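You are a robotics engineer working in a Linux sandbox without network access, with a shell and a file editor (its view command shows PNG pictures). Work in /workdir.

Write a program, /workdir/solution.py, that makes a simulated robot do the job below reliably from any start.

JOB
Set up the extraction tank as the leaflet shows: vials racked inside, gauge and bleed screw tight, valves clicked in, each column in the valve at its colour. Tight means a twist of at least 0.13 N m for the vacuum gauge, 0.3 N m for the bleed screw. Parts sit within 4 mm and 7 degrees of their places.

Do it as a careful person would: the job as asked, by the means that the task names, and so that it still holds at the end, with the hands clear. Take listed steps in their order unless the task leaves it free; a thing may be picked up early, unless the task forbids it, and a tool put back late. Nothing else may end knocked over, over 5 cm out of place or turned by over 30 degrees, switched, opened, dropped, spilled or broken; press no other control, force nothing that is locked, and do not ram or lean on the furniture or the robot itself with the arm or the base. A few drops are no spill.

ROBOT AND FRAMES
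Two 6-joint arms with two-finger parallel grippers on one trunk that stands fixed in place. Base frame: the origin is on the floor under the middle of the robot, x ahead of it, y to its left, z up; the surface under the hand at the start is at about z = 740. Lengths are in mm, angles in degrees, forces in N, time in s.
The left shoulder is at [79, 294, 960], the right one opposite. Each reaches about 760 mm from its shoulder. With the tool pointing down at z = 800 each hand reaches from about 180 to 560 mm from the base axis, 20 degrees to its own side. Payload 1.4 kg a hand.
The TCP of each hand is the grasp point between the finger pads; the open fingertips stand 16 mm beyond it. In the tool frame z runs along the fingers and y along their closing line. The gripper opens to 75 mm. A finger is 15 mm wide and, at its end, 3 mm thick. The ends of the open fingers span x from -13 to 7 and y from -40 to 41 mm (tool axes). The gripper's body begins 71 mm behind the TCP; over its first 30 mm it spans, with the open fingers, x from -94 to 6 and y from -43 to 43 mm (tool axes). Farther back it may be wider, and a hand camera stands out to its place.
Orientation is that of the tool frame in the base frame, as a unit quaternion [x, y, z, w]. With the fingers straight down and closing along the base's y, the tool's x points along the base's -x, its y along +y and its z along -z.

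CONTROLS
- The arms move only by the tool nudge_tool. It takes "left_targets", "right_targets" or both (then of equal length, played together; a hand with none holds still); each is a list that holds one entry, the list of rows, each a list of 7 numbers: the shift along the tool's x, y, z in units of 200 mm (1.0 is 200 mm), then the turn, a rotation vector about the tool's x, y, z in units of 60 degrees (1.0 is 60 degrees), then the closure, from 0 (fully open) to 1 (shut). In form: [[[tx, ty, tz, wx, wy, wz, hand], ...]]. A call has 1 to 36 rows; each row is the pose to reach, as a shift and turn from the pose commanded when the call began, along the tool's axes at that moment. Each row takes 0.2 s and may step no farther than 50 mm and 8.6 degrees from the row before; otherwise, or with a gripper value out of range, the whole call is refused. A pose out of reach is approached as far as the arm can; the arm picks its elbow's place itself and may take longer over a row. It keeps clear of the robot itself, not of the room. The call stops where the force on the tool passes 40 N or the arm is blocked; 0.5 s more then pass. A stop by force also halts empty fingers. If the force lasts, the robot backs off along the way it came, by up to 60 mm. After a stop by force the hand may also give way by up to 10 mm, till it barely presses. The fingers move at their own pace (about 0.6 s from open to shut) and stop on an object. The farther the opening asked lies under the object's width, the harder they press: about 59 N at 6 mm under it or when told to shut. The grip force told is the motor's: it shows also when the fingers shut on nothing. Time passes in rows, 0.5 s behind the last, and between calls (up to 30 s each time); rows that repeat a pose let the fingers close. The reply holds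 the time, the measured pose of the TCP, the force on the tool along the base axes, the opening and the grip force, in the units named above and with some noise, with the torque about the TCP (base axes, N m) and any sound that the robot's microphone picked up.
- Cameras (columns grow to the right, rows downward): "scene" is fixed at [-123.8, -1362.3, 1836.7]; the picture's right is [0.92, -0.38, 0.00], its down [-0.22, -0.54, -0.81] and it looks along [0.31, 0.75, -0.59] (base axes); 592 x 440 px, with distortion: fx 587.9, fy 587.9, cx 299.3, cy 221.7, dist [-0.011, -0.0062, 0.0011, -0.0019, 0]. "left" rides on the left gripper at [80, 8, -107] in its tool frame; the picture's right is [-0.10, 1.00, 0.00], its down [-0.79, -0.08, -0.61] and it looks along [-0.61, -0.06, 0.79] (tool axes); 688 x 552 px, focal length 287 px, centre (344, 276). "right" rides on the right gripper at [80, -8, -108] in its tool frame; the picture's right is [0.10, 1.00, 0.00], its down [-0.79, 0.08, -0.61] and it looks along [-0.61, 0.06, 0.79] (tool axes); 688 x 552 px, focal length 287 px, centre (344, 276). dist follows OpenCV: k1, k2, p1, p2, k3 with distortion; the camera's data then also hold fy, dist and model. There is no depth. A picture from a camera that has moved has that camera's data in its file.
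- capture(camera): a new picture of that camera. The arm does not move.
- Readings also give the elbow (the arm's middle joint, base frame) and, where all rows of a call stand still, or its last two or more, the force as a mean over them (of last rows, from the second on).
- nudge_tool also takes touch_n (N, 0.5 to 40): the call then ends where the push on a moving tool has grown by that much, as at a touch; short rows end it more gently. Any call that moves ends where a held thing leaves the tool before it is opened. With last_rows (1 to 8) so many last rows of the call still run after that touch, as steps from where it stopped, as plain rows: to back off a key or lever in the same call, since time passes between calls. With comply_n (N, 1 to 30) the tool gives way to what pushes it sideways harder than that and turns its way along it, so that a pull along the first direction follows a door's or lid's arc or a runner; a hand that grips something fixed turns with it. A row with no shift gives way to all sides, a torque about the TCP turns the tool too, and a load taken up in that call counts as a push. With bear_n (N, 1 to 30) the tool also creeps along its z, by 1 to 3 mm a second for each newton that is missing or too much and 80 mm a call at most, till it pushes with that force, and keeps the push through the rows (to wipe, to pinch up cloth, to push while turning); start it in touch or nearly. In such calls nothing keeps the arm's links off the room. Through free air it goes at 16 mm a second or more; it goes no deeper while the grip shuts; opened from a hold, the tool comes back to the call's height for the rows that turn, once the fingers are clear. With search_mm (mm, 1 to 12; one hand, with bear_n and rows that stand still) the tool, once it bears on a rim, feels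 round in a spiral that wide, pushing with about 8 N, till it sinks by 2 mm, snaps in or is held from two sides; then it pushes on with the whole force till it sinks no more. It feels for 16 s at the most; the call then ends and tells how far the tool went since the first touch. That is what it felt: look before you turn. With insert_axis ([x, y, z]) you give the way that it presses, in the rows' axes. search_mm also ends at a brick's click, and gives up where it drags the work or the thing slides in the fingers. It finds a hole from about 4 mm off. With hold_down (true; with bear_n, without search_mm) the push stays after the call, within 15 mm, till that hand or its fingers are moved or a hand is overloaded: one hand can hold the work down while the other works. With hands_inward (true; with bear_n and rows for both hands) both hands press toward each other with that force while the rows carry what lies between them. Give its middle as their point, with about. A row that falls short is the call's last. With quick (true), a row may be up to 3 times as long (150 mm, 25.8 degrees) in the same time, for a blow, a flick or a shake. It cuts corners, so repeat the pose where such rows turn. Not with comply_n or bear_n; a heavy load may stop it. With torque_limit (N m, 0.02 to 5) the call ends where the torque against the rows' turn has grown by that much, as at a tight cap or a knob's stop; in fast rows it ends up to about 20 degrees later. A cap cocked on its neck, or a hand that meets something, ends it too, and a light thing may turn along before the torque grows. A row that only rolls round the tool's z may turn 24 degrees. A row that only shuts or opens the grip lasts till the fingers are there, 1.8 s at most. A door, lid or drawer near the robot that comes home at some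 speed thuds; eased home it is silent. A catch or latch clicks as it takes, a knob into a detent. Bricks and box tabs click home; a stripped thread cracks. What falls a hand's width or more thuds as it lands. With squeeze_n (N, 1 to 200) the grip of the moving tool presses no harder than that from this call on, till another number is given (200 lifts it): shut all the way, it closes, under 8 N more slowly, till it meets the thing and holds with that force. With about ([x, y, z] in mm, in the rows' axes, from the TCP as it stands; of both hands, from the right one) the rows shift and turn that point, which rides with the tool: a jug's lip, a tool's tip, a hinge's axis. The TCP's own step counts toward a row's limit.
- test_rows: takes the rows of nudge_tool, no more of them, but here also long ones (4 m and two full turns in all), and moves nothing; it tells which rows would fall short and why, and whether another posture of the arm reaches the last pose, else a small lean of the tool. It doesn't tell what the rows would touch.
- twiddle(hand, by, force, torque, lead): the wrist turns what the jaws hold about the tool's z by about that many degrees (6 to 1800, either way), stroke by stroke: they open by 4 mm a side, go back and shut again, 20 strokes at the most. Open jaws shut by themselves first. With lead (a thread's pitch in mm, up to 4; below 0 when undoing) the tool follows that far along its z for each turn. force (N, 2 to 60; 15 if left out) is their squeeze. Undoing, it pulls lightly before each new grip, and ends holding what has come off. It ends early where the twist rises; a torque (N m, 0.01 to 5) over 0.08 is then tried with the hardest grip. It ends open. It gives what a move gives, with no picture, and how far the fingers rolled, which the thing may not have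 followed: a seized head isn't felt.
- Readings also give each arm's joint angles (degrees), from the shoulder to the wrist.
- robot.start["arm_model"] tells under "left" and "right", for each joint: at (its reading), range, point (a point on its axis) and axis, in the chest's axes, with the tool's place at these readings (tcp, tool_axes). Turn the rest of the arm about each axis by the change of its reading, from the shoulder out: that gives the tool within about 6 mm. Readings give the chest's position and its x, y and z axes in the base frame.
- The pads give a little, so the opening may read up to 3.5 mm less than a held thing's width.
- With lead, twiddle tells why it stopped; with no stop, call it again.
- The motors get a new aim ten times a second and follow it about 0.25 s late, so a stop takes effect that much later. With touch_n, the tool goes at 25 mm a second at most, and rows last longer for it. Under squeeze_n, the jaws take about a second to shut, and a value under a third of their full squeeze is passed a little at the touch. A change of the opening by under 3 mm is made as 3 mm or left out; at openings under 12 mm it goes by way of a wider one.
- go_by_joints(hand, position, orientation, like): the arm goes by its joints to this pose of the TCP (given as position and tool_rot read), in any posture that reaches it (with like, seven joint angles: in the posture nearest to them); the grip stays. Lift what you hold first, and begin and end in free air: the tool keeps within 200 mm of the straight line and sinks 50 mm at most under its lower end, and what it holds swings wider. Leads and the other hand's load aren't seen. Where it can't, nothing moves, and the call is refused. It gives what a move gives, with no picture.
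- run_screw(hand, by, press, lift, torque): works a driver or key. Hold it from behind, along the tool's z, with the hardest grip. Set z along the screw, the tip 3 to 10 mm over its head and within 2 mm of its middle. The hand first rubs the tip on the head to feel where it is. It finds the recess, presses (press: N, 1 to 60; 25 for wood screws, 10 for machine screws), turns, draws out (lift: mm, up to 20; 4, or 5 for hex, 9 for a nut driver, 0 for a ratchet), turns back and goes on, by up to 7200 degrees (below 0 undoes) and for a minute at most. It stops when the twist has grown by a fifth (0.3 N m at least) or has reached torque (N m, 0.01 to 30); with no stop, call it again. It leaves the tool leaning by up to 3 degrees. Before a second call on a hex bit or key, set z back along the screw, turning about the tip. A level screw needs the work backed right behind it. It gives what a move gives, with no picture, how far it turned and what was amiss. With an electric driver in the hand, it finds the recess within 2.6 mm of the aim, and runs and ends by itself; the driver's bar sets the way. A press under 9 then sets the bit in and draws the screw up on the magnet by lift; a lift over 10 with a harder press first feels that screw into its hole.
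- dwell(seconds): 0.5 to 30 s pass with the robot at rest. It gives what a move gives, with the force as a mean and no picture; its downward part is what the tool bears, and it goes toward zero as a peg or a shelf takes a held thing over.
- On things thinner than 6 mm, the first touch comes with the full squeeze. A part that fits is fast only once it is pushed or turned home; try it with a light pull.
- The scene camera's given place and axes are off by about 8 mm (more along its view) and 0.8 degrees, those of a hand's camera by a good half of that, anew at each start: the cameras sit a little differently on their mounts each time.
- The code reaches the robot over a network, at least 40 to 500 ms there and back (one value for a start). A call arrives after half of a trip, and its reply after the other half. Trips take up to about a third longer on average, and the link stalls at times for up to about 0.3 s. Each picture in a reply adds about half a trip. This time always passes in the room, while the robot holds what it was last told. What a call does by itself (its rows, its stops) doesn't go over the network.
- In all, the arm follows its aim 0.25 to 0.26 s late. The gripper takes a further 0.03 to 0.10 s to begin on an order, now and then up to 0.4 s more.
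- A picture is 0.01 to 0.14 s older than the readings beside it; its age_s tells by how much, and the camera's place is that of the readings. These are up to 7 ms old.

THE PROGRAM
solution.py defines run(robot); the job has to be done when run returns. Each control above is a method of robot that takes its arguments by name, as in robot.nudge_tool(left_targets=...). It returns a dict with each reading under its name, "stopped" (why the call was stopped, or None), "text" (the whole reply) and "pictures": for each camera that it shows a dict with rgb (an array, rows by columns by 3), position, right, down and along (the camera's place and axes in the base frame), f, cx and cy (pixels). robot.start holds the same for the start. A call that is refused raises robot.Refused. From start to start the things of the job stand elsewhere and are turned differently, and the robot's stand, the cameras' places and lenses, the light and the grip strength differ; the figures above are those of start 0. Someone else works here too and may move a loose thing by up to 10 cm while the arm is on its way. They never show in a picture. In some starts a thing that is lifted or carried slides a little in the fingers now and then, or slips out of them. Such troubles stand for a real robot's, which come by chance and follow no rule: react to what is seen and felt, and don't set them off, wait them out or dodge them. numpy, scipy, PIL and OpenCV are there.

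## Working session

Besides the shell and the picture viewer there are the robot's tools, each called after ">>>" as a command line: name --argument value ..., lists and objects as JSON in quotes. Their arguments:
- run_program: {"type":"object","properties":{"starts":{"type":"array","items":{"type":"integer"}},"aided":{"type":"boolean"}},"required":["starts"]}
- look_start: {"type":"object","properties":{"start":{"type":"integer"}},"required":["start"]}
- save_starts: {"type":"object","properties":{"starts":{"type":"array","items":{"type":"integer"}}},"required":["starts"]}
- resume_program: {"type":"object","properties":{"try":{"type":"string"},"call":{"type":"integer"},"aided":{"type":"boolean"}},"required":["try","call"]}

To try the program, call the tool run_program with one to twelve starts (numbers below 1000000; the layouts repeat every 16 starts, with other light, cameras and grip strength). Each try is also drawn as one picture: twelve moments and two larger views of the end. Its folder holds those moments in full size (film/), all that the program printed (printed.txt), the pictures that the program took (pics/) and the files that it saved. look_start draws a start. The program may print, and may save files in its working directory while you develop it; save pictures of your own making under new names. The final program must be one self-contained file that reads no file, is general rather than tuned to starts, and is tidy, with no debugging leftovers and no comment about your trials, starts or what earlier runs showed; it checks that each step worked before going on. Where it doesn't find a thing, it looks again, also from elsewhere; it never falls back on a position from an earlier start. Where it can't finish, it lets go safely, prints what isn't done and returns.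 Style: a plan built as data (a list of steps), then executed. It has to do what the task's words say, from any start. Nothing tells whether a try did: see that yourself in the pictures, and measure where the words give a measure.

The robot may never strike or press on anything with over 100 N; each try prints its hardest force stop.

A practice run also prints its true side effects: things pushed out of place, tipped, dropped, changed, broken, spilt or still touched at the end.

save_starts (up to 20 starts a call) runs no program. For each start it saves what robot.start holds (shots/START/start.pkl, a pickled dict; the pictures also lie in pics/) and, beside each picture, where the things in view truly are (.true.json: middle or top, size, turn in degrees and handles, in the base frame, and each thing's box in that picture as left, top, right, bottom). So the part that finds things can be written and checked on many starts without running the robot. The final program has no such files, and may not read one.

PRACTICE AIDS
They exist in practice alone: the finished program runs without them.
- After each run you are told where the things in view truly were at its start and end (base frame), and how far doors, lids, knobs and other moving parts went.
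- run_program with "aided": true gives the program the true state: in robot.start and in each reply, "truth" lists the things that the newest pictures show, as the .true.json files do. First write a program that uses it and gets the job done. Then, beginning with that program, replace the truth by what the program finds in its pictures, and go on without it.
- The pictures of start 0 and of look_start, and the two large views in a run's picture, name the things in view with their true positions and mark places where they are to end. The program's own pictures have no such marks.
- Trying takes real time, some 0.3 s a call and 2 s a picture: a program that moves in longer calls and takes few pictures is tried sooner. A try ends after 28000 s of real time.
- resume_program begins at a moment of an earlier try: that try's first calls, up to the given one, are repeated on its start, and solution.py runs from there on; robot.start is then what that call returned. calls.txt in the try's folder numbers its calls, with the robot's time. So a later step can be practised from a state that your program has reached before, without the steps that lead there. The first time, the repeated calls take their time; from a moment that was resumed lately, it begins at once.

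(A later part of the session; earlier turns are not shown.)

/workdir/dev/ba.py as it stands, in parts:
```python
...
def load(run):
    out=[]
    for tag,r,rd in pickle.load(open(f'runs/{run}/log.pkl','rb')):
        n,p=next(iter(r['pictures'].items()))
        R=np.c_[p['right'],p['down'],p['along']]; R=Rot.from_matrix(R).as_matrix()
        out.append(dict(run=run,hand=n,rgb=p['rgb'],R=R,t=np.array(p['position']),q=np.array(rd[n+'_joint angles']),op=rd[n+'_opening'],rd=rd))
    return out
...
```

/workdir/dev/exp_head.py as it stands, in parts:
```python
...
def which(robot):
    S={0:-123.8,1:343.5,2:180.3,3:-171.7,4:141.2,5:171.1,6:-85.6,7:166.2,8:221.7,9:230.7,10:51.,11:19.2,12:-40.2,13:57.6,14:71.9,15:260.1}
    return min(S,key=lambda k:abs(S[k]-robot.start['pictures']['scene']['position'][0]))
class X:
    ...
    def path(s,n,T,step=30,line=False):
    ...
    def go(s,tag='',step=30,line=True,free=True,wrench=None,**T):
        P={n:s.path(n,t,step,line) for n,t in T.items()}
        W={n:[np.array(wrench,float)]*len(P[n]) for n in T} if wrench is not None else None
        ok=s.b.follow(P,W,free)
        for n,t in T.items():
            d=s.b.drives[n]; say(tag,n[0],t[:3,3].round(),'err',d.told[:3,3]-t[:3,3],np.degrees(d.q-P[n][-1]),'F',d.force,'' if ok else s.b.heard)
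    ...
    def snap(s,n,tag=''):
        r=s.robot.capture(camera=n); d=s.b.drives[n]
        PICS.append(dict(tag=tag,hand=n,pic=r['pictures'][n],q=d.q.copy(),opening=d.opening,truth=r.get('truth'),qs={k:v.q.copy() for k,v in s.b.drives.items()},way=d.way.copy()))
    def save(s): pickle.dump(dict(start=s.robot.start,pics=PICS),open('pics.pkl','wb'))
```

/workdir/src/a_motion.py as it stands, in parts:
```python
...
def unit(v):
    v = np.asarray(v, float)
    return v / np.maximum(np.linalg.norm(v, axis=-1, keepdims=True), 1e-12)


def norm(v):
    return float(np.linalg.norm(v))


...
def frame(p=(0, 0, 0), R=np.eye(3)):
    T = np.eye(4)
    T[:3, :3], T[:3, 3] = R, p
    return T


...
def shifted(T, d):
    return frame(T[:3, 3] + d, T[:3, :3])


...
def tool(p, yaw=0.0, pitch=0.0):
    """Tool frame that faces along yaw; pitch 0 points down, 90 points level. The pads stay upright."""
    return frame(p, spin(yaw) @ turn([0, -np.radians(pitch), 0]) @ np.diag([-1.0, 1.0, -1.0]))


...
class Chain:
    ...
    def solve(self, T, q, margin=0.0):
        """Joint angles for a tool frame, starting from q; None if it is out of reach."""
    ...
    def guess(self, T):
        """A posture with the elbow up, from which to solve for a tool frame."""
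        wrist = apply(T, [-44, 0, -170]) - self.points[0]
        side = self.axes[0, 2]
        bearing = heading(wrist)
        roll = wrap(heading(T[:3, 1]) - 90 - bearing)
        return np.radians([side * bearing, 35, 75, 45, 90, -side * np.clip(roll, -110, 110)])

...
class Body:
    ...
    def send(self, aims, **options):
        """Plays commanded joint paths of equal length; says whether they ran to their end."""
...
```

View /workdir/v/a.png

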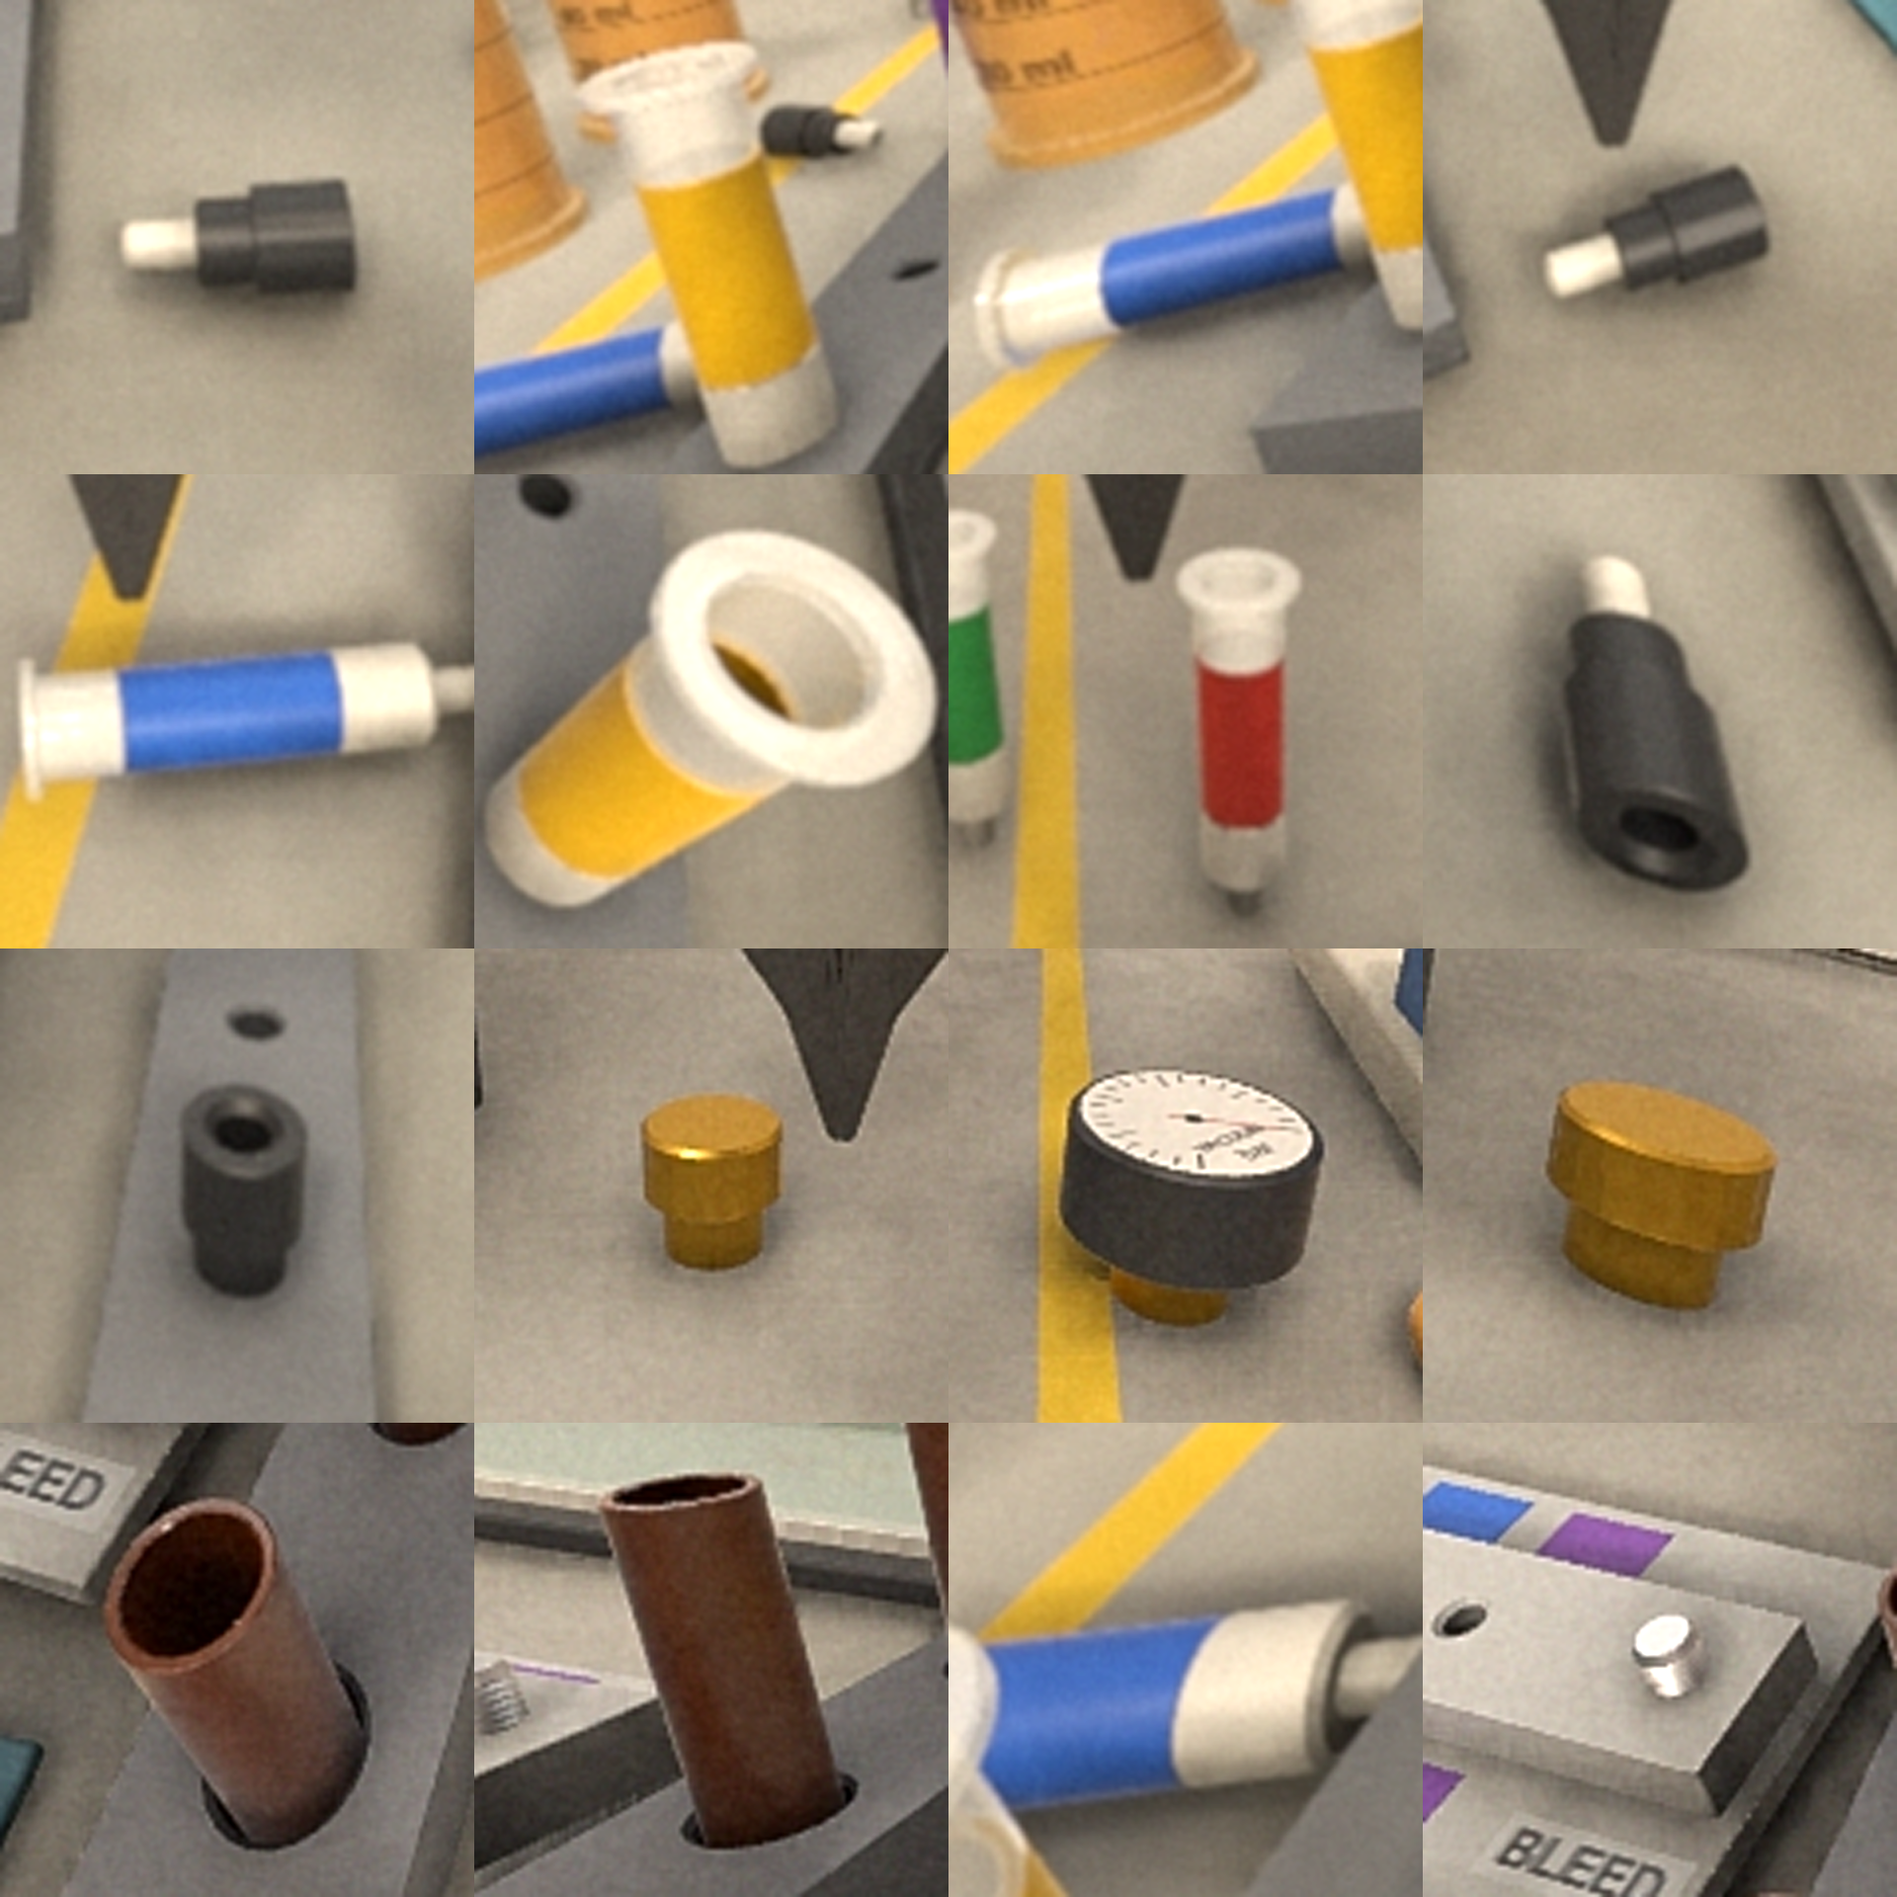

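```bash
cd /workdir && cat > dev/truth.py <<'E'
import json,glob,numpy as np
def things(s):
    T={}
    for f in glob.glob(f'/workdir/shots/{s}/pics/*.true.json'):
        d=json.load(open(f))
        for t in (d if isinstance(d,list) else d.get('things',d)):
            T[(t['name'],tuple(t['centre']))]=t
    return list(T.values())
E
python3 - <<'E'
import sys; sys.path.insert(0,'/workdir/dev')
from truth import *
for s in range(16):
    T=things(s); g=lambda n:[t for t in T if t['name']==n]
    f=lambda t:'%d,%d'%tuple(t['centre'][:2])
    o=f'{s:2d} '
    for n in ('vacuum tank','tank lid','vial rack'): o+=' '.join(f(t)+'/%d'%((t['yaw']+90+180)%360-180) for t in g(n))+' | '
    v=sorted(g('collection vial'),key=lambda t:t['centre'][0])
    o+='V %s..%s | '%(f(v[0]),f(v[-1])) if v else 'V - |'
    o+='G '+' '.join(map(f,g('vacuum gauge')))+' B '+' '.join(map(f,g('bleed screw')))+' | C '
    o+=' '.join(f(t)+{775:'b',781:'s'}.get(t['centre'][2],'*') for t in g('extraction column'))
    print(o)
E
```

```text
 0 592,-125/-4 | 470,-125/-3 | 350,-142/-3 | V 338,-340..530,-339 | G 487,-488 B 508,-401 | C 411,189b 299,201b 609,93b 407,228b 392,139s
 1 617,-206/-1 | 473,-241/-1 | 351,-259/-1 | V 456,-426..648,-421 | G 397,-492 B 475,-519 | C 521,105b 331,112b 690,-13b 417,42s 562,112b
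 2 488,-18/2 | 344,-30/3 | 250,-12/1 | V 231,-211..423,-207 | G 397,-374 B 372,-267 | C 511,214b 234,300b 401,298b 273,325b 353,310b
 3 468,-20/-6 | 329,-40/-5 | 195,7/175 | V 219,-212..411,-212 | G 330,-280 B 499,-201 | C 367,216b 203,214b 513,242b 263,258s 308,322b
 4 501,-217/-2 | 392,-220/0 | 269,-230/11 | V 269,-412..461,-412 | G 422,-575 B 520,-520 | C 444,127b 242,107b 537,115b 373,126b 365,42s
 5 655,-172/-1 | 487,-180/-4 | 358,-193/3 | V 344,-358..533,-395 | G 467,-568 B 608,-506 | C 493,150b 379,85s 553,133b 423,164b 475,82s
 6 587,-130/-6 | 433,-144/-5 | 329,-152/4 | V 319,-312..511,-312 | G 470,-481 B 482,-401 | C 563,183b 319,142s 588,234b 352,192* 415,142s
 7 622,-61/-1 | 489,-85/-10 | 375,-116/2 | V 450,-263..641,-268 | G 466,-421 B 610,-325 | C 513,192s 337,252b 616,288b 411,275b 573,256b
 8 543,-76/6 | 390,-93/1 | 256,-77/-5 | V 269,-262..461,-262 | G 410,-377 B 390,-317 | C 456,273b 281,250b 461,192s 384,251b 365,192s
 9 601,-31/177 | 443,-41/5 | 315,-55/-6 | V 325,-222..517,-226 | G 433,-341 B 552,-345 | C 596,247b 284,337b 558,303b 357,298b 415,242s
10 608,-79/-1 | 482,-98/-3 | 313,-115/1 | V 449,-367..638,-332 | G 321,-337 B 507,-446 | C 519,229s 371,273* 634,204b 320,75b 467,285*
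11 627,-111/2 | 479,-124/-5 | 351,-109/2 | V 392,-307..584,-297 | G 449,-432 B 556,-398 | C 639,190b 348,190b 689,149b 394,180b 480,198b
12 578,-113/-11 | 434,-149/4 | 309,-111/-1 | V 324,-333..516,-333 | G 372,-463 B 472,-399 | C 488,127s 400,210b 614,67b 392,132s 495,222b
13 482,-157/-4 | 322,-158/0 | 221,-184/6 | V 256,-363..448,-359 | G 282,-487 B 493,-453 | C 363,92s 196,138b 477,99b 297,157b 426,178b
14 650,-166/-5 | 492,-170/0 | 397,-181/-5 | V 343,-364..535,-369 | G 417,-476 B 502,-452 | C 525,116b 368,171b 597,144b 473,163b 465,92s
15 617,-74/-2 | 494,-91/-174 | 357,-67/0 | V 362,-283..553,-262 | G 354,-352 B 461,-398 | C 622,235b 356,255b 530,145* 541,248b 465,192s
```

```bash
cd /workdir && ls runs/005_start13 runs/005_start13/film | head -40; python3 -c "
import cv2
a=cv2.imread('runs/005_start13/film.png'); print(a.shape); cv2.imwrite('v/a.png',a[a.shape[0]*55//100:])"; cat runs/005_start0/log.txt | head -44 | cut -c1-130
```

```text
runs/005_start13:
calls.txt
film
film.png
log.txt
pics
pics.pkl
printed.txt
solution.py

runs/005_start13/film:
00_0s.png
01_0s.png
02_6s.png
03_6s.png
04_6s.png
05_12s.png
06_12s.png
07_17s.png
08_17s.png
09_17s.png
10_20s.png
11_20s.png
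(1000, 1280, 3)
grip {'left': (0.0, 45.0), 'right': (0.0, 44.2)}
far l [402. 113. 872.] err [-1.71  0.63 -2.46] [ 0.2   0.25  0.06  0.28  0.36 -0.2 ] F [-1.3  0.7  0.7] 
far r [ 446. -283.  914.] err [-0.04 -1.36  0.53] [ 0.16 -0.05 -0.14  0.23  0.86  0.04] F [0.  1.  1.7] 
fix l [402. 113. 872.] err [ 0.99  0.83 -0.06] [-0.14  0.07 -0.04 -0.1   0.11  0.21] F [ 0.  -0.1 -0.5] 
fix r [ 446. -283.  914.] err [-0.84 -0.56 -1.97] [-0.29  0.24  0.06  0.08 -0.53 -0.24] F [ 1.  -0.3  0.5] 
fix l [402. 113. 872.] err [-1.71 -2.17  0.24] [ 0.19 -0.12  0.16 -0.08 -0.48  0.01] F [-0.6  0.7 -0.3] 
fix r [ 446. -283.  914.] err [0.56 2.44 1.43] [ 0.21 -0.15  0.   -0.18 -0.22  0.45] F [ 2.2  0.8 -0.5] 
small l [404. 110. 872.] err [1.19 0.62 0.74] [-0.21  0.07 -0.25  0.15 -0.09  0.16] F [ 0.1  0.4 -0.6] 
small r [ 448. -286.  914.] err [-0.99  1.34  0.63] [ 0.12 -0.21  0.06  0.2  -0.18 -0.03] F [-3.9  0.5 -1.9] 
fix l [404. 110. 872.] err [ 1.59 -0.78  0.84] [ 0.   -0.06  0.06 -0.52 -0.04 -0.15] F [ 1.  -0.1  0.3] 
fix r [ 448. -286.  914.] err [ 1.51 -0.36 -0.07] [-0.06  0.21 -0.14 -0.24 -0.04 -0.03] F [-2.8  0.4 -0.4] 
down l [404. 110. 852.] err [-1.71  0.82  0.04] [ 0.04 -0.19  0.09  0.41  0.15  0.17] F [0.2 0.1 0. ] 
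down r [ 448. -286.  894.] err [-2.49  1.14 -1.97] [ 0.21  0.04  0.2   0.34  0.08 -0.05] F [ 0.9 -0.3  1.5] 
far l [417.  98. 922.] err [ 1.76 -1.3  -1.19] [-0.04  0.29 -0.17 -0.38 -0.27 -0.29] F [-2.4  1.4 -0.5] 
far r [ 368. -375.  877.] err [ 4.87 -1.23  2.64] [ 0.26 -0.01 -0.45 -0.62  0.49  0.5 ] F [ 0.5  1.2 -0.2] 
fix l [417.  98. 922.] err [-1.54  0.7  -1.09] [ 0.01  0.06  0.15  0.22 -0.03  0.05] F [ 2.4 -1.8  0.2] 
fix r [ 368. -375.  877.] err [-1.93 -0.73 -0.16] [-0.43 -0.17  0.22  0.14 -0.38 -0.03] F [ 2.1 -1.5  0. ] 
fix l [417.  98. 922.] err [1.56 0.2  1.01] [-0.15 -0.1  -0.07 -0.2  -0.06 -0.04] F [-1.5  1.  -1.4] 
fix r [ 368. -375.  877.] err [-1.43  0.57 -2.46] [-0.06  0.35  0.14  0.09 -0.21 -0.34] F [-1.5  0.7 -0.9] 
small l [417.  97. 922.] err [ 0.46 -1.21  1.61] [ 0.19  0.07 -0.47  0.29  0.26  0.3 ] F [ 0.9 -1.   1. ] 
small r [ 371. -373.  877.] err [-1.81  0.58 -1.26] [ 0.01  0.07  0.15  0.23 -0.06 -0.25] F [ 0.  -0.5 -1. ] 
fix l [417.  97. 922.] err [0.26 0.79 0.91] [-0.08 -0.   -0.2   0.27  0.14  0.18] F [ 1.2 -0.5  0.4] 
fix r [ 371. -373.  877.] err [-0.71  0.98 -0.46] [ 0.02  0.03  0.04  0.18 -0.23 -0.16] F [ 0.3  0.  -1. ] 
down l [417.  97. 902.] err [-2.04 -0.21 -0.39] [0.19 0.05 0.   0.39 0.08 0.1 ] F [ 0.8 -0.4  0.7] 
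down r [ 371. -373.  857.] err [ 0.39 -0.42  0.64] [-0.1  -0.08 -0.05 -0.01 -0.1  -0.04] F [0.4 0.  0.4] 
far l [410. 174. 911.] err [ 1.81  0.73 -2.01] [-0.05 -0.22  0.74 -1.16  0.33 -0.07] F [ 2.1 -0.6  0.5] 
far r [ 415. -296.  889.] err [-1.64 -0.36 -0.91] [-0.24 -0.08  0.23  0.1  -0.44 -0.25] F [-0.5 -0.8 -1.1] 
fix l [410. 174. 911.] err [-1.59 -0.97 -0.61] [ 0.03 -0.13  0.35 -0.11 -0.43  0.04] F [-2.2  0.9 -1.1] 
fix r [ 415. -296.  889.] err [ 1.06  0.54 -0.01] [ 0.15  0.01  0.15 -0.5   0.12 -0.03] F [-3.2 -0.4 -0.3] 
fix l [410. 174. 911.] err [-0.59 -0.57 -0.21] [ 0.06 -0.12  0.23 -0.15 -0.1   0.05] F [-1.8  0.8  0.1] 
fix r [ 415. -296.  889.] err [ 1.26 -0.16  1.19] [-0.08  0.   -0.2  -0.03 -0.01  0.42] F [-1.5 -0.2 -0.1] 
small l [412. 173. 911.] err [0.51 0.48 1.59] [-0.08  0.   -0.38  0.35  0.01 -0.07] F [-0.4  0.9 -0.6] 
small r [ 416. -297.  889.] err [-0.67  0.41 -0.61] [ 0.14  0.1  -0.06  0.21  0.17  0.04] F [ 0.  -0.2  2. ] 
fix l [412. 173. 911.] err [-0.19 -0.22 -0.41] [ 0.05  0.04  0.05 -0.04 -0.   -0.06] F [-0.2  0.3  0.9] 
fix r [ 416. -297.  889.] err [ 0.03 -0.29  0.79] [-0.06 -0.22  0.12 -0.11  0.    0.09] F [3.5 0.5 0. ] 
down l [412. 173. 891.] err [-1.29  1.88  1.79] [-0.24 -0.23 -0.04  0.55 -0.09 -0.03] F [-0.3 -0.5  0.7] 
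down r [ 416. -297.  869.] err [-0.17  0.31  0.49] [ 0.11 -0.19  0.14 -0.1   0.07 -0.17] F [-0.2  0.   1. ] 
far l [395. 124. 893.] err [ 0.81  0.73 -1.1 ] [-0.12  0.41 -0.35  0.16 -0.02 -0.5 ] F [ 2.  -0.7  0.3] 
far r [ 400. -367.  920.] err [ 0.99  0.26 -0.06] [ 0.01 -0.16  0.22 -0.47 -0.07  0.22] F [ 0.3 -0.2 -0.4] 
fix l [395. 124. 893.] err [-0.09  0.33  0.8 ] [-0.07 -0.36  0.35 -0.26 -0.05  0.12] F [ 2.3 -0.9 -0.2] 
fix r [ 400. -367.  920.] err [ 0.69 -0.34 -0.26] [ 0.03  0.53 -0.62  0.51  0.1  -0.13] F [-1.9  1.  -0.7] 
fix l [395. 124. 893.] err [ 0.41 -0.07  0.  ] [ 0.02 -0.   -0.   -0.08  0.09  0.05] F [-0.5  0.8  0.8] 
fix r [ 400. -367.  920.] err [-1.21  0.76 -1.26] [ 0.06 -0.07  0.39 -0.16 -0.03  0.12] F [ 2.1 -0.4  0.4] 
small l [397. 121. 893.] err [ 0.05 -1.52 -0.4 ] [ 0.22  0.04  0.03 -0.22  0.05  0.08] F [-2.9  1.9 -1. ] 
```

View /workdir/v/a.png

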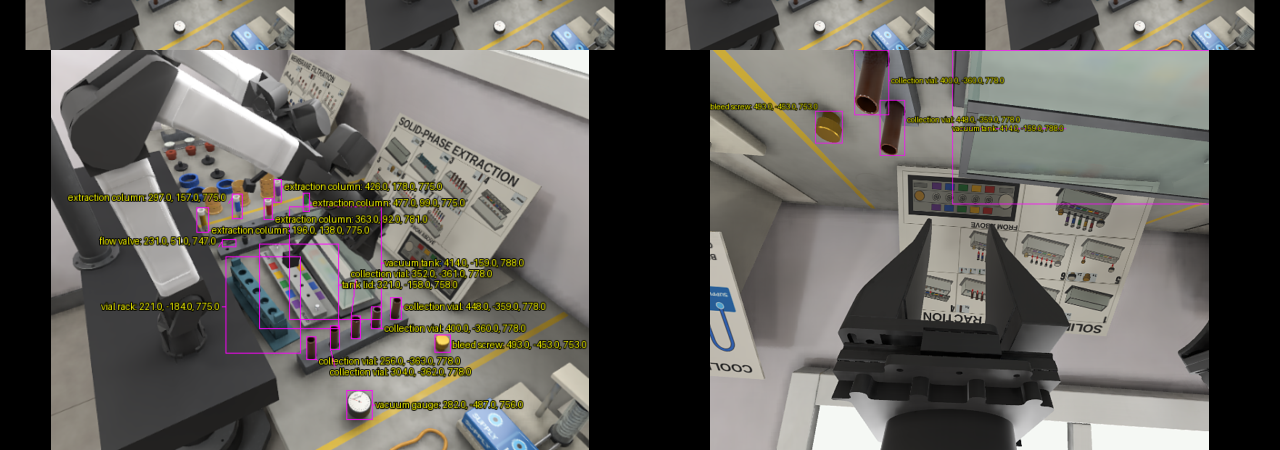

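```bash
cd /workdir
cat > dev/exp6.py <<'E'
def viewpose(target,yaw,pitch,z):
    R=tool([0,0,0],yaw,pitch)[:3,:3]
    ray=R@np.array([-np.sin(np.radians(20)),0,np.cos(np.radians(20))]); off=R@np.array([80,0,-108.])
    t=np.r_[target,750.]; d=(z+off[2]-t[2])/-ray[2]
    return frame(t-d*ray-off,R)
def run(robot):
    x=X(robot); k=which(robot); D=x.b.drives
    try:
        lid=[t for t in robot.start['truth'] if t['name']=='tank lid'][0]['centre'][:2]
        x.go(left=tool([390,110,970],-25,15),right=tool([390,-210,970],15,15),line=False); x.snap('left'); x.snap('right')
        for l,r in ((((-80,260),0,10,910),((-40,-270),0,10,910)),(((100,260),-15,20,900),((110,-250),15,20,900)),(((20,170),-60,20,910),((20,-150),60,20,910)),(((-60,290),35,15,920),((20,-60),-15,30,930))):
            T={}
            for n,(t,yaw,pitch,z) in (('left',l),('right',r)):
                P=viewpose(np.add(lid,t),yaw,pitch,z); c=D[n].chain
                for i in range(30):
                    if c.solve(P,c.guess(P),0.08) is not None: break
                    v=np.r_[P[:2,3]-c.points[0][:2],0]; P=shifted(P,unit(v)*(-10 if norm(v)>350 else 10))
                if P[0,3]<270: P[0,3]=270
                T[n]=P
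            x.go(line=False,**T); x.snap('left'); x.snap('right')
        x.save()
        if k in (0,1):
            x.go(left=tool([400,200,900],-10,20 if k else 0),right=tool([400,-250,900],10,0 if k else 45),line=False)
            out=[]; base={n:D[n].q.copy() for n in D}
            seq=list(np.arange(0,2.1,.2))+list(np.arange(2,-2.1,-.2))+list(np.arange(-2,2.1,.2))+[2,2,2,-2,-2,-2,2,-1.5,1.2,1.4,1.6,-1,-1.2,-1.4,1,1.1,1.2,1.3,5,5.2,5.4,-5,-5.2,-5.4,0,0,0]
            for s in seq:
                x.b.send({n:[base[n]+np.radians(s)*np.array([.5,1,-1,1,.5,1])] for n in D})
                out.append({n:(D[n].aim.copy(),D[n].q.copy(),D[n].force,D[n].torque) for n in D})
            pickle.dump(out,open('stair.pkl','wb'))
    finally: x.save()
E
cat src/a_motion.py dev/exp_head.py dev/exp6.py > solution.py
```

```text
(no output)
```

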